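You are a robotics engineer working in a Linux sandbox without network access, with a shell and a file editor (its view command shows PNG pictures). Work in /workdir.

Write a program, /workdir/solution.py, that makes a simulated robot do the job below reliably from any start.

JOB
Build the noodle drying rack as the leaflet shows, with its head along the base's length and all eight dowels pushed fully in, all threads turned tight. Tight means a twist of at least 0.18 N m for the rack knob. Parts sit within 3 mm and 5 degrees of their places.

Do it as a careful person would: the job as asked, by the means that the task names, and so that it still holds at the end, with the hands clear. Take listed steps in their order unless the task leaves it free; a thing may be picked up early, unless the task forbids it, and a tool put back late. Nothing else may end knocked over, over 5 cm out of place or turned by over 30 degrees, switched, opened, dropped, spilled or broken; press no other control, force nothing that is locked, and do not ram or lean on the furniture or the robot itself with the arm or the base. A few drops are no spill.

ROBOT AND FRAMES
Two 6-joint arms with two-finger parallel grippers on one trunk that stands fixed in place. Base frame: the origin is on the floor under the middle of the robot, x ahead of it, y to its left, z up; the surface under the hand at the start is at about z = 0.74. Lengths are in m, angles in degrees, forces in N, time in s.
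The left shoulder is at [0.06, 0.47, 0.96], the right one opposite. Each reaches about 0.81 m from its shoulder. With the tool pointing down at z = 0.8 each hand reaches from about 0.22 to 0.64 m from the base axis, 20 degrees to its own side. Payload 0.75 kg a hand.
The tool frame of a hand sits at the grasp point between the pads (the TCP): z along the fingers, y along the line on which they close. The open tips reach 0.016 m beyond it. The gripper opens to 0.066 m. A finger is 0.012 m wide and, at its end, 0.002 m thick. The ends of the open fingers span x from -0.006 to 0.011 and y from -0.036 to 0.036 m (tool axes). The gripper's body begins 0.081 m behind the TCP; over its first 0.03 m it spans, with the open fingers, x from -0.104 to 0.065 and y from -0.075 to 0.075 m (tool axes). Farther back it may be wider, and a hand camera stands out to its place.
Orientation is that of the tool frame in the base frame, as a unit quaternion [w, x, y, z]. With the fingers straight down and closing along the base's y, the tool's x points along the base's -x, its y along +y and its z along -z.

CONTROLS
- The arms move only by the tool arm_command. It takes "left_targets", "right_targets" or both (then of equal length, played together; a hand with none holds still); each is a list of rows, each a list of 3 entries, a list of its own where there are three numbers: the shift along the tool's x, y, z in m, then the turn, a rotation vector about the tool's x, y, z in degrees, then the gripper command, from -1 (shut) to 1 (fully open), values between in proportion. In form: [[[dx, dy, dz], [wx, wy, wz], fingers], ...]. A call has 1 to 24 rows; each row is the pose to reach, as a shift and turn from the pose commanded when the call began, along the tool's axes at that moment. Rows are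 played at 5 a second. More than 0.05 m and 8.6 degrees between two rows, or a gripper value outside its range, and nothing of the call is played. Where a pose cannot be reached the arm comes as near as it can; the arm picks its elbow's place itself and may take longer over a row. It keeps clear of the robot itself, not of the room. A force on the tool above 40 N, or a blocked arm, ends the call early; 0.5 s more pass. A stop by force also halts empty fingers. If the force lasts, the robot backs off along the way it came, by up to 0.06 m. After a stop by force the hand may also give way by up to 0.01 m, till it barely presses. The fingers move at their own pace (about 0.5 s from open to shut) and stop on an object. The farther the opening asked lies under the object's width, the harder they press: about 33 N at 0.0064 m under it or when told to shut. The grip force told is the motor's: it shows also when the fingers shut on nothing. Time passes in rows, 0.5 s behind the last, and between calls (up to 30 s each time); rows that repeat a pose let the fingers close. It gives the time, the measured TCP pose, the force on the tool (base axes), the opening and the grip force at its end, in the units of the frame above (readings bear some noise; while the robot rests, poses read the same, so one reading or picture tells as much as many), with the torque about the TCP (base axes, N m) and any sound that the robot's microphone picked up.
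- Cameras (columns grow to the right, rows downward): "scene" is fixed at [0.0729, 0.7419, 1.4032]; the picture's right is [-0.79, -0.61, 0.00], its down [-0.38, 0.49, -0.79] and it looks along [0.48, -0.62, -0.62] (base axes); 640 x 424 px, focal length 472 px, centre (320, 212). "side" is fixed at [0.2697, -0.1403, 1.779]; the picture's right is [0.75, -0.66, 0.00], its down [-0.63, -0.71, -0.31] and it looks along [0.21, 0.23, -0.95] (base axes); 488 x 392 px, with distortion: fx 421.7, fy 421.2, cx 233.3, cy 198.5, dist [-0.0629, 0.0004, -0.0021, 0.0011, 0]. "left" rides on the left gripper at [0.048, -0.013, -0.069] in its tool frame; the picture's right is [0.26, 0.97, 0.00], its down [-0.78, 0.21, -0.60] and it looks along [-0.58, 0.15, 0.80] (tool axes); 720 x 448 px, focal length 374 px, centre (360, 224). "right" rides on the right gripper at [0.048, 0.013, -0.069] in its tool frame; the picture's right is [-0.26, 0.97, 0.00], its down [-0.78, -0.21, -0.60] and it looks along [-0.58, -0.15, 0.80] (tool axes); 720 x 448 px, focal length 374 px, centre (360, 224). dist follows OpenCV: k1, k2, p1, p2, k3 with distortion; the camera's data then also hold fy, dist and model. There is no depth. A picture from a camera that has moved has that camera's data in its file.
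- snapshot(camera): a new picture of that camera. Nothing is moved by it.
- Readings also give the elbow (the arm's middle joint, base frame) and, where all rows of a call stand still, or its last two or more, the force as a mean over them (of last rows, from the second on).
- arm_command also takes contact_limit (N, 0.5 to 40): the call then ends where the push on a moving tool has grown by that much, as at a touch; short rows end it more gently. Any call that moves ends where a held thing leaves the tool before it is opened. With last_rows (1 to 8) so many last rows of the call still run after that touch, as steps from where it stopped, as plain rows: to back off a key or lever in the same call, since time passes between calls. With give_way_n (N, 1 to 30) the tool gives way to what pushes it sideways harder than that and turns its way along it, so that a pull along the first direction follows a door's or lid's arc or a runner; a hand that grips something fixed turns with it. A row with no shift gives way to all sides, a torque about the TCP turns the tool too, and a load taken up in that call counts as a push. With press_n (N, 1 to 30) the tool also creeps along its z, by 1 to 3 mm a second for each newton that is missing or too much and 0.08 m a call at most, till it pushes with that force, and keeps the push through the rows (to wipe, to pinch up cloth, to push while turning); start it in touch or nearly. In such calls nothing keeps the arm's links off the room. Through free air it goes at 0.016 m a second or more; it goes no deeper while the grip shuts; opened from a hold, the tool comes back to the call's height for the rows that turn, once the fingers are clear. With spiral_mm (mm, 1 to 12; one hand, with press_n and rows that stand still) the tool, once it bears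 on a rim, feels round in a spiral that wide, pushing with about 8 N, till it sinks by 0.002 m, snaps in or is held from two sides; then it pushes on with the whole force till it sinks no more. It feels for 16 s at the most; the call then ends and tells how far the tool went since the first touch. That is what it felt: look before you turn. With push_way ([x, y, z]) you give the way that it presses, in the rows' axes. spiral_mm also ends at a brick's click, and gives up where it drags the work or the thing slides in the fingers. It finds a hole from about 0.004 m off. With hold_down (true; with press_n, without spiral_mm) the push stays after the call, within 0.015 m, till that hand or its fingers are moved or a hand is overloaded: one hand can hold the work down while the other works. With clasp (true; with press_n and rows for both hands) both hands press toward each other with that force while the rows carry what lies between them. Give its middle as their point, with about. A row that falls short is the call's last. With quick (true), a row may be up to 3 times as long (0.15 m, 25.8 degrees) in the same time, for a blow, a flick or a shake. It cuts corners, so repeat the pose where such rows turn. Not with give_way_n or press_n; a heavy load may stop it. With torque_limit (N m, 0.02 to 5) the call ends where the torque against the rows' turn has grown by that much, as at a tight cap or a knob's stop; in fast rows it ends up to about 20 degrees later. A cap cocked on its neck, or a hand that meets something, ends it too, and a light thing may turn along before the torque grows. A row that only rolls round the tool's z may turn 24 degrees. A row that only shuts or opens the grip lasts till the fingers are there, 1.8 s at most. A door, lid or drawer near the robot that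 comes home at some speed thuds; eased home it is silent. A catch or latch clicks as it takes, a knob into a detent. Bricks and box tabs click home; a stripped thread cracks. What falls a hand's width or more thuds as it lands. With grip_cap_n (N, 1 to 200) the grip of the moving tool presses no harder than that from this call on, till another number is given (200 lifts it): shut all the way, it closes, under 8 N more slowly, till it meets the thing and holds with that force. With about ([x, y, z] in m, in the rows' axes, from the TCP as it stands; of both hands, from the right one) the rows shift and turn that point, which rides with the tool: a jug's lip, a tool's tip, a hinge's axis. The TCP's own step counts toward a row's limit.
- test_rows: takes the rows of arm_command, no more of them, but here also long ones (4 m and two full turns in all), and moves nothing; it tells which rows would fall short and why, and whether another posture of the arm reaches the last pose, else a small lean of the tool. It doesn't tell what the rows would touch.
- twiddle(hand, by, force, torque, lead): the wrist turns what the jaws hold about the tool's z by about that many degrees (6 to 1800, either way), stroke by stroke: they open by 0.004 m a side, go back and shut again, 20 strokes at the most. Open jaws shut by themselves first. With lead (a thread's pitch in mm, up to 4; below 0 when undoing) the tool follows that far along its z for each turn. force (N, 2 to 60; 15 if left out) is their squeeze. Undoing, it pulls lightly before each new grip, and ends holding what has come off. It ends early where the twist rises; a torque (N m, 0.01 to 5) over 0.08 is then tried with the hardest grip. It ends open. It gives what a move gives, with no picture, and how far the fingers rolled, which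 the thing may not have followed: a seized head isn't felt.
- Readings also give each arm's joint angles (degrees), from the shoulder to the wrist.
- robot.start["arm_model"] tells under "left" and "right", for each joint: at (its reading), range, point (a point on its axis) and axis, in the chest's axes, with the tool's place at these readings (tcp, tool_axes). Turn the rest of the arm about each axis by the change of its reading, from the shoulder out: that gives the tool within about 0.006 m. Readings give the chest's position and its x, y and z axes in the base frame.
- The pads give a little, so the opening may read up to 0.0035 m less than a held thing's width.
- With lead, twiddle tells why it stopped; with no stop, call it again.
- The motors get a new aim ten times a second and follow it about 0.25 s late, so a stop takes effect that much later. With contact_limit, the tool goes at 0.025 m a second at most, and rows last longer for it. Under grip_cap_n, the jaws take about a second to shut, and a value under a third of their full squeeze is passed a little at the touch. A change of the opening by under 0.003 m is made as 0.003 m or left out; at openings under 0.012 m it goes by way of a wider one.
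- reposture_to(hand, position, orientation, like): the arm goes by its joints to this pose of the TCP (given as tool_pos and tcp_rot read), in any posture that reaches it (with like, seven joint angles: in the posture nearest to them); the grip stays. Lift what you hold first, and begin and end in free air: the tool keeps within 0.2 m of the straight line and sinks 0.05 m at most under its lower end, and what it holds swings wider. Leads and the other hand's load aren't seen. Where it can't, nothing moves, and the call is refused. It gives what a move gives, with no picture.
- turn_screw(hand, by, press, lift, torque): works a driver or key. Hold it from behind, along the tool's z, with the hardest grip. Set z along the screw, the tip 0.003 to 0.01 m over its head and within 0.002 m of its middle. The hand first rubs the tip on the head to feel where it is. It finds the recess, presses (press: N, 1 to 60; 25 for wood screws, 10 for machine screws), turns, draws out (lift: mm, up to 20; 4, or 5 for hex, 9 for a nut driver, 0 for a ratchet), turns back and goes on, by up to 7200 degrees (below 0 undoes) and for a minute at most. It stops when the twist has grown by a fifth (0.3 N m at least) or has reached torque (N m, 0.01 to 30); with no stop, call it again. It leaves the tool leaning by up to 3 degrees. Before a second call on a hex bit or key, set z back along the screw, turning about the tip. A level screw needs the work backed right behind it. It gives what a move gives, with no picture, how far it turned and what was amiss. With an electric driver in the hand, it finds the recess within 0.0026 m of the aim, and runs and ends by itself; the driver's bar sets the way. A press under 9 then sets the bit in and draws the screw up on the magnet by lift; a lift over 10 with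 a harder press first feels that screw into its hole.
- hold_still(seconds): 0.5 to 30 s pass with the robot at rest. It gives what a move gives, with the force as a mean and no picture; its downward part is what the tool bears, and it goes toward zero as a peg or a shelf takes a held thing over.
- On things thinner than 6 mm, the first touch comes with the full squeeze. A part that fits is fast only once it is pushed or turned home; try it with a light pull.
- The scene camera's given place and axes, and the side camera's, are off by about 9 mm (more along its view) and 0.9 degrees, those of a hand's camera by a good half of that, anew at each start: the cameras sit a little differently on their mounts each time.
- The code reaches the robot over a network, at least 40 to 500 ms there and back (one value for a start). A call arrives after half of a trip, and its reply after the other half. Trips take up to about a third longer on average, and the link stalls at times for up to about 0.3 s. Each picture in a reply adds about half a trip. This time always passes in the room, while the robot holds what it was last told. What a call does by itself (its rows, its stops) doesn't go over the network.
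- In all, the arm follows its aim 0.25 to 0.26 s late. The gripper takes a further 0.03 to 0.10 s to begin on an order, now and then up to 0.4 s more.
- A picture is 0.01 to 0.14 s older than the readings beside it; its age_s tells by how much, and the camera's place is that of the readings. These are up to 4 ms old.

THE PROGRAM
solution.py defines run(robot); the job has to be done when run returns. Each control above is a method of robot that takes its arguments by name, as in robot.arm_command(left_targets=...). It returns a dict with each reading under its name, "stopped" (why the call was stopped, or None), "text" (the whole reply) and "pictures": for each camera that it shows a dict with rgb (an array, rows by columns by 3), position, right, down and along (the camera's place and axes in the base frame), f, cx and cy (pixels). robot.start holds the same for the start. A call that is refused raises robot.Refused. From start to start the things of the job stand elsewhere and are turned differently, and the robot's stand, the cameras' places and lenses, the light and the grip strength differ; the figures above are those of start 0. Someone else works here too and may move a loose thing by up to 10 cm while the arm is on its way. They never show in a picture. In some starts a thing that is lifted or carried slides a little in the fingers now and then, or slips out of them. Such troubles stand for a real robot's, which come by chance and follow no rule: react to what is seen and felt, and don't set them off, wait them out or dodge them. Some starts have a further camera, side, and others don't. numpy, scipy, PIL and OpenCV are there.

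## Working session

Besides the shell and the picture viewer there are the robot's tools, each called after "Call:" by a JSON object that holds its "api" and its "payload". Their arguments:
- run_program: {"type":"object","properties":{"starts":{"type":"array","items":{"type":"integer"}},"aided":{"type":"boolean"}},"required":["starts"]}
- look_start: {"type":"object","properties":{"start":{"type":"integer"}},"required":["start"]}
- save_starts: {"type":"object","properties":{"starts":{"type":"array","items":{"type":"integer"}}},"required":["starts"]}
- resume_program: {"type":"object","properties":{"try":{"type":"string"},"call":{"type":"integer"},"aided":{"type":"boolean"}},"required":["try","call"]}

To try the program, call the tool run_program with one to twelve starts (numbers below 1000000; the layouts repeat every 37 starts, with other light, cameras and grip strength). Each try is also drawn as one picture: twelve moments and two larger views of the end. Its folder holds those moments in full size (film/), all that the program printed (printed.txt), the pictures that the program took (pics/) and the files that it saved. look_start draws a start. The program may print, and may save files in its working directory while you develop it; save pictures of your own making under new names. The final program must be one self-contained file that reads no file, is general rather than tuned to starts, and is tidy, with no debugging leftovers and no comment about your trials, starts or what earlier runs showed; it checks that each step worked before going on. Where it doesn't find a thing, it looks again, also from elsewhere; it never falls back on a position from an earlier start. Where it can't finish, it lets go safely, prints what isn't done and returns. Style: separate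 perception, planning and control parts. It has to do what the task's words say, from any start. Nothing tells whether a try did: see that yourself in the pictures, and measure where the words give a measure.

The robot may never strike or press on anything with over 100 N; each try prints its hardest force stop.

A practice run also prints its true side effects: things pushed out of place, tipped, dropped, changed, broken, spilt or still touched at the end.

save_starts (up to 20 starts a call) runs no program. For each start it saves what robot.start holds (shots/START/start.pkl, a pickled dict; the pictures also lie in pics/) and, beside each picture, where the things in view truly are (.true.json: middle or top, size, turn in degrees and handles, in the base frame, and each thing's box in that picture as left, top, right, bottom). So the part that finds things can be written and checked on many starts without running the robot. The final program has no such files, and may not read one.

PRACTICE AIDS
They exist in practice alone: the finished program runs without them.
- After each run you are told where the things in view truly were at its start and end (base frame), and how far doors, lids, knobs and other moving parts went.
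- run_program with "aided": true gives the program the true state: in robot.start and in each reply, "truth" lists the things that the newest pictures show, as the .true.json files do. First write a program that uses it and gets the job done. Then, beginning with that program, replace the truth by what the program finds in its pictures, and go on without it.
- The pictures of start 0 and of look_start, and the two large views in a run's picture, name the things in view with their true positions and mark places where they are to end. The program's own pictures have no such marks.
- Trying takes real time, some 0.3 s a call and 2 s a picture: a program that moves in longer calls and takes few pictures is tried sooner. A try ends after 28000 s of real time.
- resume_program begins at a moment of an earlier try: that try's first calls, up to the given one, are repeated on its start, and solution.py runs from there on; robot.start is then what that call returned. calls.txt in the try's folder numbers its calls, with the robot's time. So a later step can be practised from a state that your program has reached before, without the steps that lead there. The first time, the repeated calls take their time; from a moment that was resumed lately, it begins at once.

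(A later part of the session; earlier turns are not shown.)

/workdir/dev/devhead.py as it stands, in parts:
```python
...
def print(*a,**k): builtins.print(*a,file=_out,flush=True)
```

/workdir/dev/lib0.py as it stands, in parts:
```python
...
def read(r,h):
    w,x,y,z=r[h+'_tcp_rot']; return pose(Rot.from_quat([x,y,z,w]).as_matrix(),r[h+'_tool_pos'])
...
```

Call:
{"api": "run_program", "payload": {"starts": [15,17,19,23,24,25,26,27,28,29,30,31], "aided": true}}

```text
start 15: the program ran to its end; ended at 1452 s after 717 calls; force stops 0; side effects: none; picture: runs/039_start15/film.png
truly, at the start (base frame, m): rack base middle [0.575, 0.033, 0.757], turned 40.0 degrees; rack post middle [0.392, 0.314, 0.755], turned 78.0 degrees; rack head middle [0.415, -0.247, 0.755], turned -11.0 degrees; dowel middle [0.559, 0.332, 0.764], turned -73.0 degrees; dowel middle [0.596, 0.344, 0.764], turned -73.0 degrees; dowel middle [0.632, 0.355, 0.764], turned -73.0 degrees; dowel middle [0.668, 0.367, 0.764], turned -73.0 degrees; dowel middle [0.561, -0.244, 0.764], turned -120.0 degrees; dowel middle [0.595, -0.263, 0.764], turned -120.0 degrees; dowel middle [0.628, -0.282, 0.764], turned -120.0 degrees; dowel middle [0.661, -0.301, 0.764], turned -120.0 degrees; rack knob middle [0.4, 0.137, 0.753], turned 20.0 degrees; dowel rest middle [0.613, 0.349, 0.751], turned -73.0 degrees
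truly, at the end (base frame, m): rack base middle [0.461, 0.108, 0.757], turned 70.0 degrees; rack post middle [0.461, 0.108, 0.865], turned -20.0 degrees; rack head middle [0.461, 0.108, 0.955], turned 70.0 degrees; dowel middle [0.523, 0.173, 0.953], turned -110.0 degrees; dowel middle [0.457, 0.197, 0.953], turned -111.0 degrees; dowel middle [0.407, 0.216, 0.953], turned -110.0 degrees; dowel middle [0.573, 0.155, 0.953], turned -111.0 degrees; dowel middle [0.349, 0.06, 0.953], turned -110.0 degrees; dowel middle [0.398, 0.042, 0.953], turned -110.0 degrees; dowel middle [0.466, 0.017, 0.953], turned -110.0 degrees; dowel middle [0.513, 0.0, 0.953], turned -111.0 degrees; rack knob middle [0.461, 0.108, 0.983], turned -42.0 degrees
calls 717 real 1193 dowel 1 into the left side: the dowel missed its hole | dowel 3 into the right side: the dowel missed its hole | The rack is built. |

start 17: the program ran to its end; ended at 1298 s after 676 calls; force stops 0; side effects: none; picture: runs/039_start17/film.png
truly, at the start (base frame, m): rack base middle [0.49, -0.05, 0.757], turned 6.0 degrees; rack post middle [0.357, 0.215, 0.755], turned 96.0 degrees; rack head middle [0.348, -0.332, 0.755], turned -9.0 degrees; dowel middle [0.446, 0.155, 0.764], turned -60.0 degrees; dowel middle [0.479, 0.174, 0.764], turned -60.0 degrees; dowel middle [0.512, 0.194, 0.764], turned -60.0 degrees; dowel middle [0.545, 0.213, 0.764], turned -60.0 degrees; dowel middle [0.46, -0.375, 0.764], turned -58.0 degrees; dowel middle [0.494, -0.354, 0.764], turned -58.0 degrees; dowel middle [0.526, -0.334, 0.764], turned -58.0 degrees; dowel middle [0.558, -0.314, 0.764], turned -58.0 degrees; rack knob middle [0.328, -0.162, 0.753], turned 27.0 degrees; dowel rest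 middle [0.495, 0.183, 0.751], turned -60.0 degrees
truly, at the end (base frame, m): rack base middle [0.348, -0.064, 0.757], turned 75.0 degrees; rack post middle [0.348, -0.064, 0.865], turned -14.0 degrees; rack head middle [0.348, -0.064, 0.955], turned -105.0 degrees; dowel middle [0.285, 0.039, 0.953], turned -106.0 degrees; dowel middle [0.334, 0.026, 0.953], turned -105.0 degrees; dowel middle [0.453, -0.006, 0.953], turned -104.0 degrees; dowel middle [0.406, 0.007, 0.953], turned -107.0 degrees; dowel middle [0.41, -0.166, 0.953], turned 74.0 degrees; dowel middle [0.362, -0.153, 0.953], turned 76.0 degrees; dowel middle [0.241, -0.121, 0.953], turned 75.0 degrees; dowel middle [0.292, -0.135, 0.953], turned 75.0 degrees; rack knob middle [0.348, -0.064, 0.983], turned -98.0 degrees; dowel rest middle [0.51, -0.344, 0.751], turned -58.0 degrees
calls 676 real 1137 the base within reach: the base is not where it was | dowel 4 into the left side: the dowel missed its hole | dowel 4 into the left side: the dowel missed its hole | The rack is built. |

start 19: the program ran to its end; ended at 1550 s after 876 calls; force stops 0; side effects: none; picture: runs/039_start19/film.png
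truly, at the start (base frame, m): rack base middle [0.496, 0.057, 0.757], turned 62.0 degrees; rack post middle [0.302, 0.274, 0.755], turned 88.0 degrees; rack head middle [0.341, -0.247, 0.755], turned -13.0 degrees; dowel middle [0.554, 0.287, 0.764], turned -73.0 degrees; dowel middle [0.591, 0.299, 0.764], turned -73.0 degrees; dowel middle [0.627, 0.31, 0.764], turned -73.0 degrees; dowel middle [0.663, 0.321, 0.764], turned -73.0 degrees; dowel middle [0.446, -0.331, 0.764], turned -67.0 degrees; dowel middle [0.483, -0.316, 0.764], turned -67.0 degrees; dowel middle [0.518, -0.301, 0.764], turned -67.0 degrees; dowel middle [0.553, -0.286, 0.764], turned -67.0 degrees; rack knob middle [0.538, -0.117, 0.753], turned 63.0 degrees
truly, at the end (base frame, m): rack base middle [0.332, -0.041, 0.757], turned 66.0 degrees; rack post middle [0.332, -0.041, 0.865], turned -24.0 degrees; rack head middle [0.332, -0.042, 0.955], turned -114.0 degrees; dowel middle [0.554, 0.287, 0.764], turned -73.0 degrees; dowel middle [0.591, 0.299, 0.764], turned -73.0 degrees; dowel middle [0.627, 0.31, 0.764], turned -73.0 degrees; dowel middle [0.663, 0.321, 0.764], turned -73.0 degrees; dowel middle [0.446, -0.331, 0.764], turned -67.0 degrees; dowel middle [0.483, -0.316, 0.764], turned -67.0 degrees; dowel middle [0.518, -0.301, 0.764], turned -67.0 degrees; dowel middle [0.553, -0.286, 0.764], turned -67.0 degrees; rack knob middle [0.332, -0.041, 0.983], turned -65.0 degrees
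calls 876 real 1353 the knob tight: a move was stopped: stopped in row 3 (right hand): the held thing left the | the knob tight: the head is not where it was | the knob tight: the head is not where it was | the knob tight: a move was stopped: stopped in row 3 (right hand): the held thing left the | the knob tight: a move was stopped: stopped in row 3 (right hand): the held thing left the | the knob tight: a move was stopped: stopped in row 3 (right hand): the held thing left the | the knob tight: a move was stopped: stopped in row 3 (right hand): the held thing left the | Not done: the knob tight and all that follows it. |

start 23: the program ran to its end; ended at 1782 s after 976 calls; force stops 0; side effects: none; picture: runs/039_start23/film.png
truly, at the start (base frame, m): rack base middle [0.535, 0.04, 0.757], turned -14.0 degrees; rack post middle [0.329, 0.269, 0.755], turned 78.0 degrees; rack head middle [0.296, -0.265, 0.755], turned 7.0 degrees; dowel middle [0.469, 0.292, 0.764], turned -99.0 degrees; dowel middle [0.506, 0.286, 0.764], turned -99.0 degrees; dowel middle [0.544, 0.28, 0.764], turned -99.0 degrees; dowel middle [0.581, 0.274, 0.764], turned -99.0 degrees; dowel middle [0.475, -0.199, 0.764], turned -90.0 degrees; dowel middle [0.514, -0.199, 0.764], turned -90.0 degrees; dowel middle [0.552, -0.198, 0.764], turned -90.0 degrees; dowel middle [0.59, -0.198, 0.764], turned -90.0 degrees; rack knob middle [0.371, 0.095, 0.753], turned 120.0 degrees; dowel rest middle [0.524, 0.283, 0.751], turned -99.0 degrees; dowel rest middle [0.533, -0.199, 0.751], turned -90.0 degrees
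truly, at the end (base frame, m): rack base middle [0.316, -0.04, 0.757], turned -101.0 degrees; rack post middle [0.316, -0.04, 0.865], turned -100.0 degrees; rack head middle [0.316, -0.04, 0.955], turned -101.0 degrees; dowel middle [0.417, 0.025, 0.953], turned -100.0 degrees; dowel middle [0.367, 0.035, 0.953], turned -101.0 degrees; dowel middle [0.295, 0.048, 0.953], turned -99.0 degrees; dowel middle [0.246, 0.057, 0.953], turned -101.0 degrees; dowel middle [0.215, -0.106, 0.953], turned -100.0 degrees; dowel middle [0.267, -0.116, 0.953], turned -100.0 degrees; dowel middle [0.336, -0.129, 0.953], turned -101.0 degrees; dowel middle [0.388, -0.138, 0.953], turned -100.0 degrees; rack knob middle [0.316, -0.04, 0.983], turned -65.0 degrees
calls 976 real 1578 the knob tight: a move was stopped: stopped in row 3 (right hand): the held thing left the | the knob tight: the head is not where it was | the knob tight: a move was stopped: stopped in row 3 (right hand): the held thing left the | the knob tight: a move was stopped: stopped in row 3 (right hand): the held thing left the | the knob tight: a move was stopped: stopped in row 1 (right hand): the held thing left the | The rack is built. |

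start 24: the program ran to its end; ended at 1098 s after 521 calls; force stops 0; side effects: none; picture: runs/039_start24/film.png
truly, at the start (base frame, m): rack base middle [0.4, -0.033, 0.757], turned -6.0 degrees; rack post middle [0.312, 0.313, 0.755], turned 78.0 degrees; rack head middle [0.602, -0.03, 0.755], turned -169.0 degrees; dowel middle [0.469, 0.293, 0.764], turned -95.0 degrees; dowel middle [0.507, 0.29, 0.764], turned -95.0 degrees; dowel middle [0.545, 0.287, 0.764], turned -95.0 degrees; dowel middle [0.583, 0.284, 0.764], turned -95.0 degrees; dowel middle [0.307, -0.272, 0.764], turned -90.0 degrees; dowel middle [0.346, -0.272, 0.764], turned -90.0 degrees; dowel middle [0.384, -0.272, 0.764], turned -90.0 degrees; dowel middle [0.422, -0.272, 0.764], turned -90.0 degrees; rack knob middle [0.318, 0.145, 0.753], turned 125.0 degrees; dowel rest middle [0.365, -0.272, 0.751], turned -90.0 degrees; dowel rest middle [0.525, 0.289, 0.751], turned -95.0 degrees
truly, at the end (base frame, m): rack base middle [0.358, -0.045, 0.757], turned -62.0 degrees; rack post middle [0.358, -0.045, 0.865], turned -151.0 degrees; rack head middle [0.358, -0.045, 0.955], turned 119.0 degrees; dowel middle [0.394, 0.07, 0.953], turned -61.0 degrees; dowel middle [0.287, 0.011, 0.953], turned -62.0 degrees; dowel middle [0.349, 0.045, 0.953], turned -61.0 degrees; dowel middle [0.242, -0.014, 0.953], turned -62.0 degrees; dowel middle [0.307, -0.272, 0.764], turned -90.0 degrees; dowel middle [0.33, -0.172, 0.947], turned -60.0 degrees; dowel middle [0.384, -0.272, 0.764], turned -90.0 degrees; dowel middle [0.422, -0.272, 0.764], turned -90.0 degrees; rack knob middle [0.358, -0.045, 0.983], turned 86.0 degrees; dowel rest middle [0.365, -0.272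, 0.751], turned -90.0 degrees
calls 521 real 908 dowel 1 into the right side: the dowel missed its hole | dowel 1 into the right side: the dowel is not fully in | dowel 1 into the right side: the left hand cannot hold the head against the push | dowel 1 into the right side: the left hand cannot hold the head against the push | dowel 1 into the right side: the left hand cannot hold the head against the push | dowel 1 into the right side: the left hand cannot hold the head against the push | dowel 1 into the right side: the left hand cannot hold the head against the push | Not done: dowel 1 into the right side and all that follows it. |

start 25: the program ran to its end; ended at 1476 s after 653 calls; force stops 0; side effects: none; picture: runs/039_start25/film.png
truly, at the start (base frame, m): rack base middle [0.511, -0.094, 0.757], turned 112.0 degrees; rack post middle [0.449, 0.177, 0.755], turned 72.0 degrees; rack head middle [0.378, -0.485, 0.755], turned 16.0 degrees; dowel middle [0.554, 0.234, 0.764], turned -108.0 degrees; dowel middle [0.59, 0.222, 0.764], turned -108.0 degrees; dowel middle [0.626, 0.21, 0.764], turned -108.0 degrees; dowel middle [0.662, 0.199, 0.764], turned -108.0 degrees; dowel middle [0.498, -0.355, 0.764], turned -87.0 degrees; dowel middle [0.537, -0.353, 0.764], turned -87.0 degrees; dowel middle [0.575, -0.351, 0.764], turned -87.0 degrees; dowel middle [0.613, -0.35, 0.764], turned -87.0 degrees; rack knob middle [0.322, 0.096, 0.753], turned 90.0 degrees
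truly, at the end (base frame, m): rack base middle [0.408, -0.123, 0.757], turned 111.0 degrees; rack post middle [0.408, -0.123, 0.865], turned -69.0 degrees; rack head middle [0.408, -0.123, 0.955], turned -69.0 degrees; dowel middle [0.297, -0.077, 0.953], turned -69.0 degrees; dowel middle [0.413, -0.032, 0.953], turned -70.0 degrees; dowel middle [0.459, -0.014, 0.953], turned -68.0 degrees; dowel middle [0.345, -0.058, 0.953], turned -69.0 degrees; dowel middle [0.473, -0.187, 0.953], turned -68.0 degrees; dowel middle [0.522, -0.168, 0.953], turned -68.0 degrees; dowel middle [0.357, -0.232, 0.953], turned -69.0 degrees; dowel middle [0.405, -0.214, 0.953], turned -69.0 degrees; rack knob middle [0.408, -0.123, 0.983], turned 13.0 degrees
calls 653 real 1242 dowel 3 into the left side: the dowel missed its hole | The rack is built. |

start 26: the program ran to its end; ended at 2066 s after 1320 calls; force stops 0; side effects: none; picture: runs/039_start26/film.png
truly, at the start (base frame, m): rack base middle [0.502, 0.046, 0.757], turned -113.0 degrees; rack post middle [0.32, 0.323, 0.755], turned 73.0 degrees; rack head middle [0.334, -0.21, 0.755], turned 166.0 degrees; dowel middle [0.503, 0.298, 0.764], turned -67.0 degrees; dowel middle [0.538, 0.313, 0.764], turned -67.0 degrees; dowel middle [0.573, 0.327, 0.764], turned -67.0 degrees; dowel middle [0.608, 0.342, 0.764], turned -67.0 degrees; dowel middle [0.452, -0.216, 0.764], turned -82.0 degrees; dowel middle [0.491, -0.211, 0.764], turned -82.0 degrees; dowel middle [0.529, -0.205, 0.764], turned -82.0 degrees; dowel middle [0.566, -0.2, 0.764], turned -82.0 degrees; rack knob middle [0.302, -0.022, 0.753], turned -6.0 degrees; dowel rest middle [0.509, -0.208, 0.751], turned -82.0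 degrees; dowel rest middle [0.555, 0.32, 0.751], turned -67.0 degrees
truly, at the end (base frame, m): rack base middle [0.426, 0.124, 0.757], turned -116.0 degrees; rack post middle [0.426, 0.124, 0.865], turned -26.0 degrees; rack head middle [0.426, 0.124, 0.955], turned -116.0 degrees; dowel middle [0.382, 0.237, 0.953], turned -115.0 degrees; dowel middle [0.495, 0.183, 0.953], turned -116.0 degrees; dowel middle [0.543, 0.16, 0.953], turned -117.0 degrees; dowel middle [0.43, 0.214, 0.953], turned -115.0 degrees; dowel middle [0.469, 0.012, 0.953], turned -117.0 degrees; dowel middle [0.311, 0.087, 0.953], turned -115.0 degrees; dowel middle [0.423, 0.033, 0.953], turned -115.0 degrees; dowel middle [0.358, 0.065, 0.953], turned -116.0 degrees; rack knob middle [0.426, 0.124, 0.983], turned 39.0 degrees
calls 1320 real 1875 the knob tight: the knob does not get tight | the knob tight: a move was stopped: stopped in row 3 (left hand): the held thing left the  | the knob tight: a move was stopped: stopped in row 1 (left hand): the held thing left the  | the knob tight: a move was stopped: stopped in row 3 (left hand): the held thing left the  | The rack is built. |

start 27: the program ran to its end; ended at 1405 s after 674 calls; force stops 0; side effects: none; picture: runs/039_start27/film.png
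truly, at the start (base frame, m): rack base middle [0.528, -0.065, 0.757], turned -4.0 degrees; rack post middle [0.392, 0.238, 0.755], turned 107.0 degrees; rack head middle [0.341, -0.261, 0.755], turned -6.0 degrees; dowel middle [0.483, 0.186, 0.764], turned -86.0 degrees; dowel middle [0.521, 0.189, 0.764], turned -86.0 degrees; dowel middle [0.559, 0.191, 0.764], turned -86.0 degrees; dowel middle [0.597, 0.194, 0.764], turned -86.0 degrees; dowel middle [0.56, -0.333, 0.764], turned -116.0 degrees; dowel middle [0.596, -0.35, 0.764], turned -116.0 degrees; dowel middle [0.63, -0.367, 0.764], turned -116.0 degrees; dowel middle [0.664, -0.384, 0.764], turned -116.0 degrees; rack knob middle [0.494, -0.208, 0.753], turned 80.0 degrees; dowel rest middle [0.539, 0.19, 0.751], turned -86.0 degrees; dowel rest middle [0.612, -0.358, 0.751], turned -116.0 degrees
truly, at the end (base frame, m): rack base middle [0.404, -0.104, 0.757], turned -67.0 degrees; rack post middle [0.404, -0.104, 0.865], turned 23.0 degrees; rack head middle [0.404, -0.104, 0.955], turned -67.0 degrees; dowel middle [0.407, -0.012, 0.953], turned -69.0 degrees; dowel middle [0.452, 0.006, 0.953], turned -66.0 degrees; dowel middle [0.291, -0.061, 0.953], turned -68.0 degrees; dowel middle [0.34, -0.04, 0.953], turned -69.0 degrees; dowel middle [0.356, -0.214, 0.953], turned -66.0 degrees; dowel middle [0.403, -0.194, 0.953], turned -67.0 degrees; dowel middle [0.471, -0.166, 0.953], turned -65.0 degrees; dowel middle [0.516, -0.147, 0.953], turned -68.0 degrees; rack knob middle [0.404, -0.104, 0.983], turned 163.0 degrees
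calls 674 real 1158 dowel 3 into the left side: the dowel missed its hole | The rack is built. |

start 28: the program ran to its end; ended at 1254 s after 637 calls; force stops 0; side effects: none; picture: runs/039_start28/film.png
truly, at the start (base frame, m): rack base middle [0.494, 0.019, 0.757], turned 6.0 degrees; rack post middle [0.331, 0.22, 0.755], turned 92.0 degrees; rack head middle [0.325, -0.309, 0.755], turned -171.0 degrees; dowel middle [0.39, 0.33, 0.764], turned -94.0 degrees; dowel middle [0.428, 0.328, 0.764], turned -94.0 degrees; dowel middle [0.466, 0.325, 0.764], turned -94.0 degrees; dowel middle [0.504, 0.323, 0.764], turned -94.0 degrees; dowel middle [0.449, -0.289, 0.764], turned -105.0 degrees; dowel middle [0.488, -0.3, 0.764], turned -105.0 degrees; dowel middle [0.524, -0.31, 0.764], turned -105.0 degrees; dowel middle [0.561, -0.32, 0.764], turned -105.0 degrees; rack knob middle [0.362, -0.142, 0.753], turned -115.0 degrees; dowel rest middle [0.446, 0.327, 0.751], turned -94.0 degrees
truly, at the end (base frame, m): rack base middle [0.346, -0.076, 0.757], turned 77.0 degrees; rack post middle [0.346, -0.076, 0.865], turned -12.0 degrees; rack head middle [0.347, -0.076, 0.955], turned 78.0 degrees; dowel middle [0.448, -0.013, 0.953], turned -101.0 degrees; dowel middle [0.398, -0.002, 0.953], turned -101.0 degrees; dowel middle [0.329, 0.013, 0.953], turned -102.0 degrees; dowel middle [0.281, 0.024, 0.953], turned -104.0 degrees; dowel middle [0.244, -0.138, 0.953], turned -102.0 degrees; dowel middle [0.415, -0.176, 0.953], turned -103.0 degrees; dowel middle [0.362, -0.164, 0.953], turned -104.0 degrees; dowel middle [0.294, -0.149, 0.953], turned -102.0 degrees; rack knob middle [0.346, -0.076, 0.983], turned -170.0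 degrees; dowel rest middle [0.448, 0.327, 0.751], turned -94.0 degrees
calls 637 real 1061 dowel 3 into the left side: the dowel missed its hole | The rack is built. |

start 29: the program ran to its end; ended at 1167 s after 584 calls; force stops 0; side effects: none; picture: runs/039_start29/film.png
truly, at the start (base frame, m): rack base middle [0.431, 0.003, 0.757], turned 82.0 degrees; rack post middle [0.325, 0.314, 0.755], turned 86.0 degrees; rack head middle [0.339, -0.39, 0.755], turned 167.0 degrees; dowel middle [0.4, 0.287, 0.764], turned -106.0 degrees; dowel middle [0.437, 0.276, 0.764], turned -106.0 degrees; dowel middle [0.473, 0.266, 0.764], turned -106.0 degrees; dowel middle [0.51, 0.255, 0.764], turned -106.0 degrees; dowel middle [0.458, -0.287, 0.764], turned -76.0 degrees; dowel middle [0.497, -0.277, 0.764], turned -76.0 degrees; dowel middle [0.533, -0.268, 0.764], turned -76.0 degrees; dowel middle [0.57, -0.26, 0.764], turned -76.0 degrees; rack knob middle [0.508, -0.132, 0.753], turned -109.0 degrees; dowel rest middle [0.454, 0.271, 0.751], turned -106.0 degrees; dowel rest middle [0.514, -0.273, 0.751], turned -76.0 degrees
truly, at the end (base frame, m): rack base middle [0.354, -0.069, 0.757], turned 82.0 degrees; rack post middle [0.354, -0.069, 0.865], turned -97.0 degrees; rack head middle [0.354, -0.069, 0.955], turned 83.0 degrees; dowel middle [0.451, 0.002, 0.953], turned -97.0 degrees; dowel middle [0.399, 0.009, 0.953], turned -96.0 degrees; dowel middle [0.329, 0.018, 0.953], turned -97.0 degrees; dowel middle [0.279, 0.025, 0.953], turned -98.0 degrees; dowel middle [0.257, -0.14, 0.953], turned -97.0 degrees; dowel middle [0.308, -0.147, 0.953], turned -97.0 degrees; dowel middle [0.378, -0.156, 0.953], turned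 -98.0 degrees; dowel middle [0.431, -0.163, 0.953], turned -97.0 degrees; rack knob middle [0.354, -0.069, 0.983], turned -15.0 degrees
calls 584 real 966 The rack is built. |

start 30: the program ran to its end; ended at 1386 s after 688 calls; force stops 0; side effects: none; picture: runs/039_start30/film.png
truly, at the start (base frame, m): rack base middle [0.589, -0.032, 0.757], turned 179.0 degrees; rack post middle [0.317, 0.132, 0.755], turned 91.0 degrees; rack head middle [0.367, -0.346, 0.755], turned 159.0 degrees; dowel middle [0.486, 0.246, 0.764], turned -92.0 degrees; dowel middle [0.524, 0.245, 0.764], turned -92.0 degrees; dowel middle [0.562, 0.243, 0.764], turned -92.0 degrees; dowel middle [0.6, 0.242, 0.764], turned -92.0 degrees; dowel middle [0.529, -0.259, 0.764], turned -104.0 degrees; dowel middle [0.568, -0.269, 0.764], turned -104.0 degrees; dowel middle [0.605, -0.278, 0.764], turned -104.0 degrees; dowel middle [0.642, -0.287, 0.764], turned -104.0 degrees; rack knob middle [0.411, -0.077, 0.753], turned 17.0 degrees; dowel rest middle [0.586, -0.273, 0.751], turned -104.0 degrees; dowel rest middle [0.542, 0.244, 0.751], turned -92.0 degrees
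truly, at the end (base frame, m): rack base middle [0.382, -0.083, 0.757], turned -98.0 degrees; rack post middle [0.383, -0.083, 0.865], turned 172.0 degrees; rack head middle [0.382, -0.083, 0.955], turned 82.0 degrees; dowel middle [0.479, -0.013, 0.953], turned -96.0 degrees; dowel middle [0.358, 0.005, 0.953], turned -98.0 degrees; dowel middle [0.428, -0.005, 0.953], turned -97.0 degrees; dowel middle [0.308, 0.012, 0.953], turned -99.0 degrees; dowel middle [0.336, -0.16, 0.953], turned -98.0 degrees; dowel middle [0.283, -0.153, 0.953], turned -98.0 degrees; dowel middle [0.407, -0.17, 0.953], turned -97.0 degrees; dowel middle [0.457, -0.177, 0.953], turned -99.0 degrees; rack knob middle [0.383, -0.083, 0.983], turned 116.0 degrees
calls 688 real 1159 the base within reach: the base is not where it was | The rack is built. |

start 31: the program ran to its end; ended at 1164 s after 577 calls; force stops 0; side effects: none; picture: runs/039_start31/film.png
truly, at the start (base frame, m): rack base middle [0.519, 0.03, 0.757], turned 99.0 degrees; rack post middle [0.375, 0.219, 0.755], turned 90.0 degrees; rack head middle [0.351, -0.251, 0.755], turned -154.0 degrees; dowel middle [0.476, 0.22, 0.764], turned -85.0 degrees; dowel middle [0.513, 0.224, 0.764], turned -85.0 degrees; dowel middle [0.551, 0.227, 0.764], turned -85.0 degrees; dowel middle [0.589, 0.23, 0.764], turned -85.0 degrees; dowel middle [0.513, -0.307, 0.764], turned -119.0 degrees; dowel middle [0.547, -0.327, 0.764], turned -119.0 degrees; dowel middle [0.581, -0.345, 0.764], turned -119.0 degrees; dowel middle [0.614, -0.363, 0.764], turned -119.0 degrees; rack knob middle [0.318, 0.199, 0.753], turned 104.0 degrees; dowel rest middle [0.531, 0.225, 0.751], turned -85.0 degrees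; dowel rest middle [0.563, -0.335, 0.751], turned -119.0 degrees
truly, at the end (base frame, m): rack base middle [0.388, -0.087, 0.757], turned 90.0 degrees; rack post middle [0.388, -0.087, 0.865], turned -88.0 degrees; rack head middle [0.388, -0.087, 0.955], turned -89.0 degrees; dowel middle [0.474, -0.002, 0.953], turned -89.0 degrees; dowel middle [0.351, -0.005, 0.953], turned -89.0 degrees; dowel middle [0.423, -0.003, 0.953], turned -89.0 degrees; dowel middle [0.3, -0.006, 0.953], turned -90.0 degrees; dowel middle [0.303, -0.172, 0.953], turned -88.0 degrees; dowel middle [0.355, -0.171, 0.953], turned -88.0 degrees; dowel middle [0.427, -0.169, 0.953], turned -88.0 degrees; dowel middle [0.478, -0.168, 0.953], turned -89.0 degrees; rack knob middle [0.388, -0.087, 0.983], turned 117.0 degrees
calls 577 real 1023 The rack is built. |
```

```bash
cd /workdir/dev; sed -n '/^== 6/,/^== 7/p' ../runs/039_start19/out.txt | cut -c1-200 | head -70
```

```text
== 6 the knob tight call 175 t=412.2 real 348
   [179] measure head 64/67x7/7 d=[ 0.4 -0.1  0.1] 0.3deg knob 52/57x48/53 d=[-0.2 -0.1  0.7] 0.5deg relerr [-0.5  0.   0.6]
   [243] STOP a move was stopped: stopped in row 10 (right hand): the torque grew by the amount asked; the commanded pose is now the measured one
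      roll 140.0 at 9.3 gap 0.0327 [-0.11, -0.16, -0.11]
      roll 11.9 at 11.7 gap 0.0327 [-0.19, 0.13, 0.07]
      roll 14.3 at 13.5 gap 0.0324 [-0.16, 0.1, 0.17]
      roll 16.1 at 15.2 gap 0.0324 [-0.14, 0.12, 0.26]
      roll 17.8 at 16.5 gap 0.0324 [-0.12, 0.14, 0.35]
      roll 19.1 at 17.6 gap 0.0324 [-0.07, 0.14, 0.4]
      roll 20.2 at 18.6 gap 0.0324 [0.12, -0.04, 0.46]
      roll 21.2 at 19.3 gap 0.0324 [-0.04, -0.17, 0.41]
      roll 21.9 at 19.9 gap 0.0324 [0.01, 0.11, 0.48]
   [259] STOP a move was stopped: stopped in row 2 (right hand): the torque grew by the amount asked; the commanded pose is now the measured one
      roll 140.0 at -147.9 gap 0.0315 [0.16, 0.14, -0.01]
      roll -145.3 at -145.4 gap 0.0306 [-0.11, 0.14, -0.01]
      roll -142.8 at -143.4 gap 0.03 [0.1, 0.06, 0.05]
      roll -140.8 at -141.2 gap 0.0294 [0.06, -0.14, 0.07]
      roll -138.6 at -139.4 gap 0.0291 [-0.1, 0.21, 0.23]
      roll -136.8 at -137.9 gap 0.0291 [-0.14, 0.07, 0.25]
      roll -135.3 at -136.6 gap 0.0288 [-0.11, 0.29, 0.29]
      roll -134.0 at -135.3 gap 0.0285 [-0.18, 0.13, 0.28]
      roll -132.7 at -133.6 gap 0.0282 [0.19, 0.04, 0.19]
   TEXT 274 ['stopped in row 4 (right hand): the held thing left the tool; the commanded pose is now the measured one']
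   [275] STOP a move was stopped: stopped in row 4 (right hand): the held thing left the tool; the commanded pose is now the measured one
      roll 140.0 at -93.4 gap 0.0 [-0.11, 0.15, 0.05]
      roll -90.8 at -91.3 gap 0.0 [0.07, -0.1, 0.03]
      roll -88.7 at -88.9 gap 0.0 [0.12, -0.18, 0.06]
      roll -86.3 at -86.5 gap 0.0 [0.16, -0.18, 0.05]
      roll -83.9 at -84.3 gap 0.0 [0.14, -0.24, 0.03]
      roll -81.7 at -82.0 gap 0.0 [0.13, -0.19, 0.03]
      roll -79.4 at -79.6 gap 0.0 [0.22, -0.09, 0.06]
      roll -77.0 at -77.4 gap 0.0 [0.12, -0.2, 0.01]
      roll -74.8 at -75.0 gap 0.0 [0.09, -0.19, 0.03]
   [291] STOP a move was stopped: stopped in row 2 (right hand): the torque grew by the amount asked; the commanded pose is now the measured one
      roll 140.0 at -143.9 gap 0.0312 [-0.06, 0.17, -0.05]
      roll -141.3 at -141.7 gap 0.0312 [-0.17, 0.17, 0.13]
      roll -139.1 at -140.2 gap 0.0309 [-0.29, 0.03, 0.24]
      roll -137.6 at -137.0 gap 0.0282 [0.2, -0.18, -0.19]
      roll -134.4 at -134.2 gap 0.0273 [-0.03, 0.01, -0.1]
      roll -131.6 at -131.3 gap 0.0264 [-0.28, 0.05, -0.12]
      roll -128.7 at -128.6 gap 0.0255 [0.14, -0.2, -0.04]
      roll -126.0 at -126.2 gap 0.0249 [-0.12, -0.04, -0.03]
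      roll -123.6 at -124.1 gap 0.0243 [0.03, -0.14, -0.03]
   TEXT 307 ['stopped (right hand): the held thing left the tool; the commanded pose is now the measured one']
   [307] STOP a move was stopped: stopped in row 2 (right hand): the torque grew by the amount asked; the commanded pose is now the measured one
      roll 140.0 at -144.8 gap 0.0 [-0.09, 0.11, -0.03]
      roll -142.2 at -143.7 gap 0.0 [0.07, 0.0, 0.04]
      roll -141.1 at -142.5 gap 0.0 [0.11, 0.01, 0.03]
      roll -139.9 at -141.3 gap 0.0 [-0.13, 0.15, 0.04]
      roll -138.7 at -140.2 gap 0.0 [-0.11, 0.2, -0.01]
      roll -137.6 at -138.9 gap 0.0 [-0.13, 0.15, 0.06]
      roll -136.3 at -137.8 gap 0.0 [-0.11, 0.2, 0.05]
      roll -135.2 at -136.5 gap 0.0 [-0.18, 0.2, 0.03]
      roll -133.9 at -135.2 gap 0.0 [0.13, -0.04, 0.07]
   TEXT 323 ['stopped (right hand): the held thing left the tool; the commanded pose is now the measured one']
   [323] STOP a move was stopped: stopped in row 2 (right hand): the torque grew by the amount asked; the commanded pose is now the measured one
      roll 140.0 at -145.6 gap 0.0 [0.14, -0.19, -0.03]
      roll -143.0 at -143.7 gap 0.0 [-0.22, 0.06, 0.0]
      roll -141.1 at -141.7 gap 0.0 [-0.2, 0.04, 0.01]
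      roll -139.1 at -139.9 gap 0.0 [-0.2, 0.04, 0.06]
      roll -137.3 at -137.9 gap 0.0 [0.25, -0.08, 0.08]
      roll -135.3 at -135.9 gap 0.0 [-0.17, 0.06, 0.02]
      roll -133.3 at -134.0 gap 0.0 [0.2, -0.15, 0.02]
      roll -131.4 at -131.9 gap 0.0 [0.26, -0.14, 0.05]
      roll -129.3 at -129.9 gap 0.0 [0.2, -0.07, 0.03]
   [339] STOP a move was stopped: stopped in row 2 (right hand): the torque grew by the amount asked; the commanded pose is now the measured one
      roll 140.0 at -146.9 gap 0.0099 [-0.18, 0.19, -0.01]
      roll -144.3 at -144.7 gap 0.009 [0.2, -0.06, 0.07]
   TEXT 341 ['stopped in row 3 (right hand): the held thing left the tool; the commanded pose is now the measured one']
   [342] STOP a move was stopped: stopped in row 3 (right hand): the held thing left the tool; the commanded pose is now the measured one
```

```bash
cd /workdir/dev; sed -n '/^== 6/,/^== 7/p' ../runs/039_start26/out.txt | cut -c1-170 | head -90; cat t21.py t27.py
```

```text
== 6 the knob tight call 189 t=397.6 real 362
   [193] measure head 61/71x8/12 d=[-0.2 -0.4  1.1] 0.2deg knob 50/56x48/53 d=[-0.  -0.4  1.1] 0.2deg relerr [ 0.2 -0.2  0. ]
   [258] STOP a move was stopped: stopped in row 10 (left hand): the torque grew by the amount asked; the commanded pose is now the measured one
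      roll 140.0 at 6.0 gap 0.0324 [0.32, 0.21, 0.06]
      roll 8.6 at 7.7 gap 0.0324 [0.2, 0.01, 0.25]
      roll 10.3 at 9.3 gap 0.0324 [0.2, 0.13, 0.24]
      roll 11.9 at 10.8 gap 0.0324 [-0.26, -0.19, 0.25]
      roll 13.4 at 11.9 gap 0.0324 [0.19, -0.01, 0.31]
      roll 14.5 at 13.2 gap 0.0327 [0.03, -0.1, 0.36]
      roll 15.8 at 14.3 gap 0.0327 [0.03, -0.14, 0.41]
      roll 16.9 at 15.3 gap 0.0327 [0.14, -0.03, 0.4]
      roll 17.9 at 16.1 gap 0.0327 [-0.27, -0.12, 0.39]
   [274] STOP a move was stopped: stopped in row 2 (left hand): the torque grew by the amount asked; the commanded pose is now the measured one
      roll 140.0 at -144.4 gap 0.0336 [0.26, 0.14, -0.02]
      roll -141.8 at -141.9 gap 0.0336 [-0.11, 0.02, 0.02]
      roll -139.3 at -139.6 gap 0.0333 [0.05, 0.14, 0.07]
      roll -137.0 at -137.4 gap 0.033 [-0.27, -0.11, 0.12]
      roll -134.8 at -135.7 gap 0.0327 [-0.03, 0.02, 0.16]
      roll -133.1 at -134.0 gap 0.0327 [-0.01, 0.08, 0.18]
      roll -131.4 at -132.5 gap 0.0324 [0.27, 0.2, 0.27]
      roll -129.9 at -131.3 gap 0.0324 [-0.04, 0.09, 0.32]
      roll -128.7 at -130.3 gap 0.0324 [0.12, 0.22, 0.4]
   [290] STOP a move was stopped: stopped in row 3 (left hand): the torque grew by the amount asked; the commanded pose is now the measured one
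      roll 140.0 at -124.8 gap 0.0327 [-0.13, 0.09, -0.03]
      roll -122.2 at -123.5 gap 0.0327 [-0.08, 0.04, 0.28]
      roll -120.9 at -122.3 gap 0.0327 [0.08, 0.12, 0.34]
      roll -119.7 at -121.2 gap 0.0327 [0.09, 0.09, 0.36]
      roll -118.6 at -119.1 gap 0.0324 [0.07, 0.21, 0.13]
      roll -116.5 at -116.8 gap 0.0321 [0.0, 0.08, 0.09]
      roll -114.2 at -114.2 gap 0.0315 [-0.01, 0.09, -0.04]
      roll -111.6 at -112.3 gap 0.0309 [0.06, 0.09, 0.07]
      roll -109.7 at -110.6 gap 0.0303 [0.14, 0.08, 0.14]
   [306] STOP a move was stopped: stopped in row 3 (left hand): the torque grew by the amount asked; the commanded pose is now the measured one
      roll 140.0 at -122.0 gap 0.0345 [0.33, 0.18, 0.01]
      roll -119.4 at -120.0 gap 0.0345 [-0.21, -0.11, 0.09]
      roll -117.4 at -118.5 gap 0.0342 [-0.06, 0.06, 0.27]
      roll -115.9 at -116.8 gap 0.0339 [-0.08, 0.01, 0.2]
      roll -114.2 at -114.8 gap 0.0333 [-0.04, 0.07, 0.11]
      roll -112.2 at -112.7 gap 0.033 [0.0, 0.09, 0.12]
      roll -110.1 at -110.7 gap 0.0327 [0.05, 0.14, 0.09]
      roll -108.1 at -108.8 gap 0.0324 [0.05, 0.08, 0.12]
      roll -106.2 at -106.9 gap 0.0321 [-0.35, -0.53, 0.11]
   [322] STOP a move was stopped: stopped in row 3 (left hand): the torque grew by the amount asked; the commanded pose is now the measured one
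      roll 140.0 at -132.9 gap 0.0324 [0.07, 0.19, 0.06]
      roll -130.3 at -131.1 gap 0.0324 [0.13, 0.29, 0.13]
      roll -128.5 at -129.6 gap 0.0324 [0.12, 0.15, 0.26]
      roll -127.0 at -128.0 gap 0.0324 [0.18, 0.23, 0.26]
      roll -125.4 at -126.8 gap 0.0324 [0.21, 0.26, 0.28]
      roll -124.2 at -125.2 gap 0.0327 [0.28, 0.24, 0.26]
      roll -122.6 at -124.0 gap 0.0327 [-0.01, 0.09, 0.38]
      roll -121.4 at -123.0 gap 0.0327 [-0.21, -0.1, 0.38]
      roll -120.4 at -122.0 gap 0.0327 [-0.02, 0.02, 0.39]
   [338] STOP a move was stopped: stopped in row 3 (left hand): the torque grew by the amount asked; the commanded pose is now the measured one
      roll 140.0 at -120.2 gap 0.0312 [-0.29, -0.36, -0.04]
      roll -117.6 at -117.4 gap 0.03 [-0.02, 0.09, -0.11]
      roll -114.8 at -114.8 gap 0.0288 [0.1, 0.17, -0.09]
      roll -112.2 at -112.2 gap 0.0279 [0.15, 0.1, -0.03]
      roll -109.6 at -109.9 gap 0.0273 [0.19, 0.12, -0.03]
      roll -107.3 at -107.9 gap 0.0267 [0.13, 0.05, 0.05]
      roll -105.3 at -105.8 gap 0.0264 [0.16, 0.05, 0.06]
      roll -103.2 at -104.0 gap 0.0258 [0.38, 0.22, 0.14]
      roll -101.4 at -102.0 gap 0.0255 [-0.21, -0.27, 0.09]
   [354] STOP a move was stopped: stopped in row 3 (left hand): the torque grew by the amount asked; the commanded pose is now the measured one
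      roll 140.0 at -117.5 gap 0.0306 [0.17, -0.04, 0.02]
      roll -114.9 at -115.2 gap 0.0297 [0.22, 0.33, 0.04]
      roll -112.6 at -112.8 gap 0.0288 [0.34, 0.32, 0.05]
      roll -110.2 at -110.6 gap 0.0279 [0.29, 0.27, 0.01]
      roll -108.0 at -108.5 gap 0.0273 [0.28, 0.25, 0.01]
      roll -105.9 at -106.1 gap 0.0267 [0.32, 0.28, 0.04]
      roll -103.5 at -104.3 gap 0.0261 [0.01, 0.17, 0.12]
      roll -101.7 at -102.2 gap 0.0258 [0.28, 0.18, 0.08]
      roll -99.6 at -100.0 gap 0.0255 [-0.08, 0.07, 0.08]
   [370] STOP a move was stopped: stopped in row 3 (left hand): the torque grew by the amount asked; the commanded pose is now the measured one
      roll 140.0 at -118.3 gap 0.0315 [0.28, 0.35, -0.03]
      roll -115.7 at -115.5 gap 0.0303 [0.2, 0.32, -0.09]
      roll -112.9 at -112.6 gap 0.0294 [0.22, 0.16, -0.09]
      roll -110.0 at -110.0 gap 0.0285 [-0.18, -0.27, -0.02]
      roll -107.4 at -108.0 gap 0.0279 [0.33, 0.27, 0.08]
      roll -105.4 at -105.9 gap 0.0276 [-0.13, -0.19, 0.1]
      roll -103.3 at -103.9 gap 0.027 [-0.25, -0.34, 0.11]
      roll -101.3 at -101.8 gap 0.0267 [-0.22, -0.28, 0.08]
      roll -99.2 at -99.9 gap 0.0264 [-0.23, -0.31, 0.19]
      roll 0.0 at -0.2 gap 0.0522 [0.17, 0.15, 0.03]
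the knob tight: the knob does not get tight
   [384] measure head 63/72x8/12 d=[-0.6  1.6 -0. ] 2.1deg knob 53/58x50/51 d=[-2.2  2.1 -2.6] 0.3deg relerr [-1.6  0.4  2.4]
   [396] STOP a move was stopped: stopped in row 3 (left hand): the torque grew by the amount asked; the commanded pose is now the measured one
      roll 140.0 at -118.0 gap 0.033 [0.3, 0.15, 0.03]
      roll -115.4 at -116.6 gap 0.033 [0.18, -0.01, 0.3]
      roll -114.0 at -115.0 gap 0.033 [0.15, -0.03, 0.25]
      roll -112.4 at -112.7 gap 0.0327 [-0.35, -0.21, 0.07]
from rp import *
r=sys.argv[1]; st0,LOG=pickle.load(open(rundir(r)+'/log.pkl','rb')); side=sys.argv[2]
for i in range(int(sys.argv[3]),int(sys.argv[4])):
    name,a,rep=LOG[i]
    tr=[(x['name'][5:],x['centre'],x['yaw'],x.get('tilt')) for x in rep.get('truth',[]) if x['name'] in sys.argv[5:]]
    print(i+1,name[:5],[k[0]+str(len(v)) for k,v in a.items() if 'targets' in k] or a.get('camera',''),rep.get('t'),rep.get(side+'_tool_pos'),rep.get(side+'_contact_force'),rep.get(side+'_joint angles'),rep.get('stopped') or '',tr if name=='snapshot' else '')
from rp import *
r=sys.argv[1]; st0,LOG=pickle.load(open(rundir(r)+'/log.pkl','rb'))
last=None
for i,(name,a,rep) in enumerate(LOG):
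    for x in rep.get('truth',[]):
        if x['name']==sys.argv[2] and name=='snapshot':
            k={q:v for q,v in x.items() if q not in('box','name','size')}
            if k!=last: print(i+1,k)
            last=k
```

```bash
cd /workdir/dev; python - <<'E'
import glob,re
for d in sorted(glob.glob('../runs/039_start*')):
    L=open(d+'/out.txt').read().split('== 6')[1].split('== 7')[0].split('\n'); out=[];k=0
    for l in L:
        if 'STOP' in l:
            k+=1
            if k>2: break
            out.append('|')
        m=re.match(r'\s+roll (\S+) at (\S+) gap (\S+) \[.*, (\S+)\]',l)
        if m: a,b,g,t=map(float,m.groups()); out.append(f'@{b:.0f}' if a==140 else f'{a-b:.1f}/{t:.2f}')
    print(d[-7:],*out)
E
```

```text
start15 | @20 0.3/0.00 0.2/0.06 0.8/0.24 1.4/0.34 1.5/0.48 1.6/0.42 2.0/0.47 0.3/0.07 0.0/0.03
start17 | @22 0.6/0.06 0.7/0.19 0.7/0.19 0.8/0.21 1.3/0.30 0.9/0.31 1.4/0.26 1.5/0.29 | @-140 0.2/0.12 1.6/0.35 1.6/0.39 1.8/0.46 1.8/0.46 2.3/0.47 -0.1/0.04 0.2/0.07
start19 | @9 0.2/0.07 0.8/0.17 0.9/0.26 1.3/0.35 1.5/0.40 1.6/0.46 1.9/0.41 2.0/0.48 | @-148 0.1/-0.01 0.6/0.05 0.4/0.07 0.8/0.23 1.1/0.25 1.3/0.29 1.3/0.28 0.9/0.19
start23 | @20 1.0/0.27 0.7/0.15 1.1/0.17 0.6/0.16 0.7/0.17 0.7/0.15 1.0/0.17 1.1/0.21 | @-142 1.1/0.22 1.1/0.26 1.1/0.29 0.9/0.25 1.2/0.31 1.2/0.30 1.4/0.31 1.4/0.34
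start24 | @29 0.4/0.00 0.8/0.21 0.9/0.23 1.5/0.31 1.4/0.38 1.8/0.45 1.9/0.45 2.1/0.48 0.1/0.02 -0.1/-0.02
start25 | @9 0.4/0.02 1.2/0.37 1.8/0.42 2.0/0.46 1.9/0.47 2.2/0.56 0.1/0.06 -0.4/0.00
start26 | @6 0.9/0.25 1.0/0.24 1.1/0.25 1.5/0.31 1.3/0.36 1.5/0.41 1.6/0.40 1.8/0.39 | @-144 0.1/0.02 0.3/0.07 0.4/0.12 0.9/0.16 0.9/0.18 1.1/0.27 1.4/0.32 1.6/0.40
start27 | @15 0.4/0.10 1.0/0.21 1.0/0.30 1.3/0.31 1.2/0.30 1.3/0.33 1.4/0.31 1.4/0.31 | @-144 0.1/0.05 2.0/0.46 1.9/0.50 2.1/0.51 0.3/0.05 0.3/0.06
start28 | @15 0.1/0.04 1.4/0.38 1.7/0.40 2.0/0.44 2.0/0.48 0.2/0.07 -0.2/-0.07
start29 | @1 1.9/0.52 2.1/0.52 0.4/0.08 -0.3/-0.03
start30 | @18 0.3/0.13 1.1/0.22 0.9/0.23 1.1/0.22 1.3/0.25 1.3/0.28 1.3/0.29 1.4/0.33 | @-142 0.1/0.04 0.8/0.14 1.2/0.27 1.6/0.37 1.7/0.42 1.8/0.44 2.0/0.43 -0.1/0.06 -0.1/0.02
start31 | @-7 0.1/0.03 0.6/0.08 0.8/0.18 1.4/0.24 1.5/0.43 2.0/0.47 2.0/0.51 2.2/0.54 0.1/0.11 -0.2/-0.01
```

```bash
cd /workdir/dev; sed -n '/^== 11/,$p' ../runs/039_start24/out.txt | cut -c1-200 | head -70
```

```text
== 11 dowel 1 into the right side call 433 t=920.0 real 767
   [436] measure dowel 65/71x5/11 d=[-0.9 -3.5  2. ] 0.1deg dowel rest 49/54x26/31 d=[-0.6 -1.3  0.2] 0.2deg
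   [440] measure dowel 61/64x0/1 d=[ 0.1 -2.   0.1] 0.1deg
   [445] measure dowel 57/60x0/0 d=[-0.2 -1.9 -0.2] 0.0deg
   [433-447] take dowel right cost 0.6 gap 0.0109
   [452] measure head 86/138x35/62 d=[-1.2  0.1 -1.1] 0.2deg dowel 75/78x17/17 d=[-0.1 -0.6 -1.3] 0.3deg relerr [-0.8 -1.2  1.2]
   [447-452] present [45.4   1.26]
   [454] measure head 88/116x35/59 d=[1.7 0.9 0.8] 0.2deg
   [460-461] advance want 18 got [20.17  1.9 ]
   [465] press 19.7 | 3:0.1 6:0.1 9:0.3 9:4.6 | drift [1.3 2.1 1.8]
dowel 1 into the right side: the dowel missed its hole
   [471] measure head 89/141x36/60 d=[-0.1 -0.2 -0.2] 1.1deg dowel 73/79x17/17 d=[-0.1  0.1 -0.3] 2.0deg relerr [-0.7 -0.8  0.9]
   [467-471] present [42.5   2.48]
   [473] measure head 93/124x42/68 d=[ 1.3 -0.2  1.4] 0.2deg
   [478-479] advance want 18 got [19.52  1.19]
   [483] press 19.0 | 3:0.1 6:0.3 9:0.5 9:6.0 | drift [1.  1.8 1.7]
   [489] measure head 69/75x32/38 d=[ 0.8  2.  -0.4] 0.3deg
   [486-489] check_dowel False 9.8
   [491] measure head 114/137x58/78 d=[ 0.3 -1.1  1.1] 0.3deg
   [504] press 8.9 | 3:1.4 6:1.6 9:1.7 12:1.6 15:2.1 18:2.2 18:2.1 | drift [1.  1.6 0.7]
   [510] measure head 74/81x36/43 d=[-0.1  0.2  0.2] 0.4deg
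   [507-510] check_dowel False 9.8
dowel 1 into the right side: the dowel is not fully in
   [512] measure head 145/174x57/83 d=[-0.6 -1.3 -0.5] 0.4deg
   [510-512] check_dowel False 8.9
dowel 1 into the right side: the left hand cannot hold the head against the push
   [514] measure head 143/176x58/85 d=[-0.1  0.6  0.4] 0.1deg
   [512-514] check_dowel False 8.9
dowel 1 into the right side: the left hand cannot hold the head against the push
   [516] measure head 147/175x60/84 d=[0.1 0.2 0.2] 0.1deg
   [514-516] check_dowel False 8.8
dowel 1 into the right side: the left hand cannot hold the head against the push
   [518] measure head 143/174x59/84 d=[-0.3  0.  -0.3] 0.1deg
   [516-518] check_dowel False 8.9
dowel 1 into the right side: the left hand cannot hold the head against the push
   [520] measure head 141/176x56/85 d=[ 0.3 -0.1 -0.1] 0.2deg
   [518-520] check_dowel False 9.0
dowel 1 into the right side: the left hand cannot hold the head against the push
Not done: dowel 1 into the right side and all that follows it.
```

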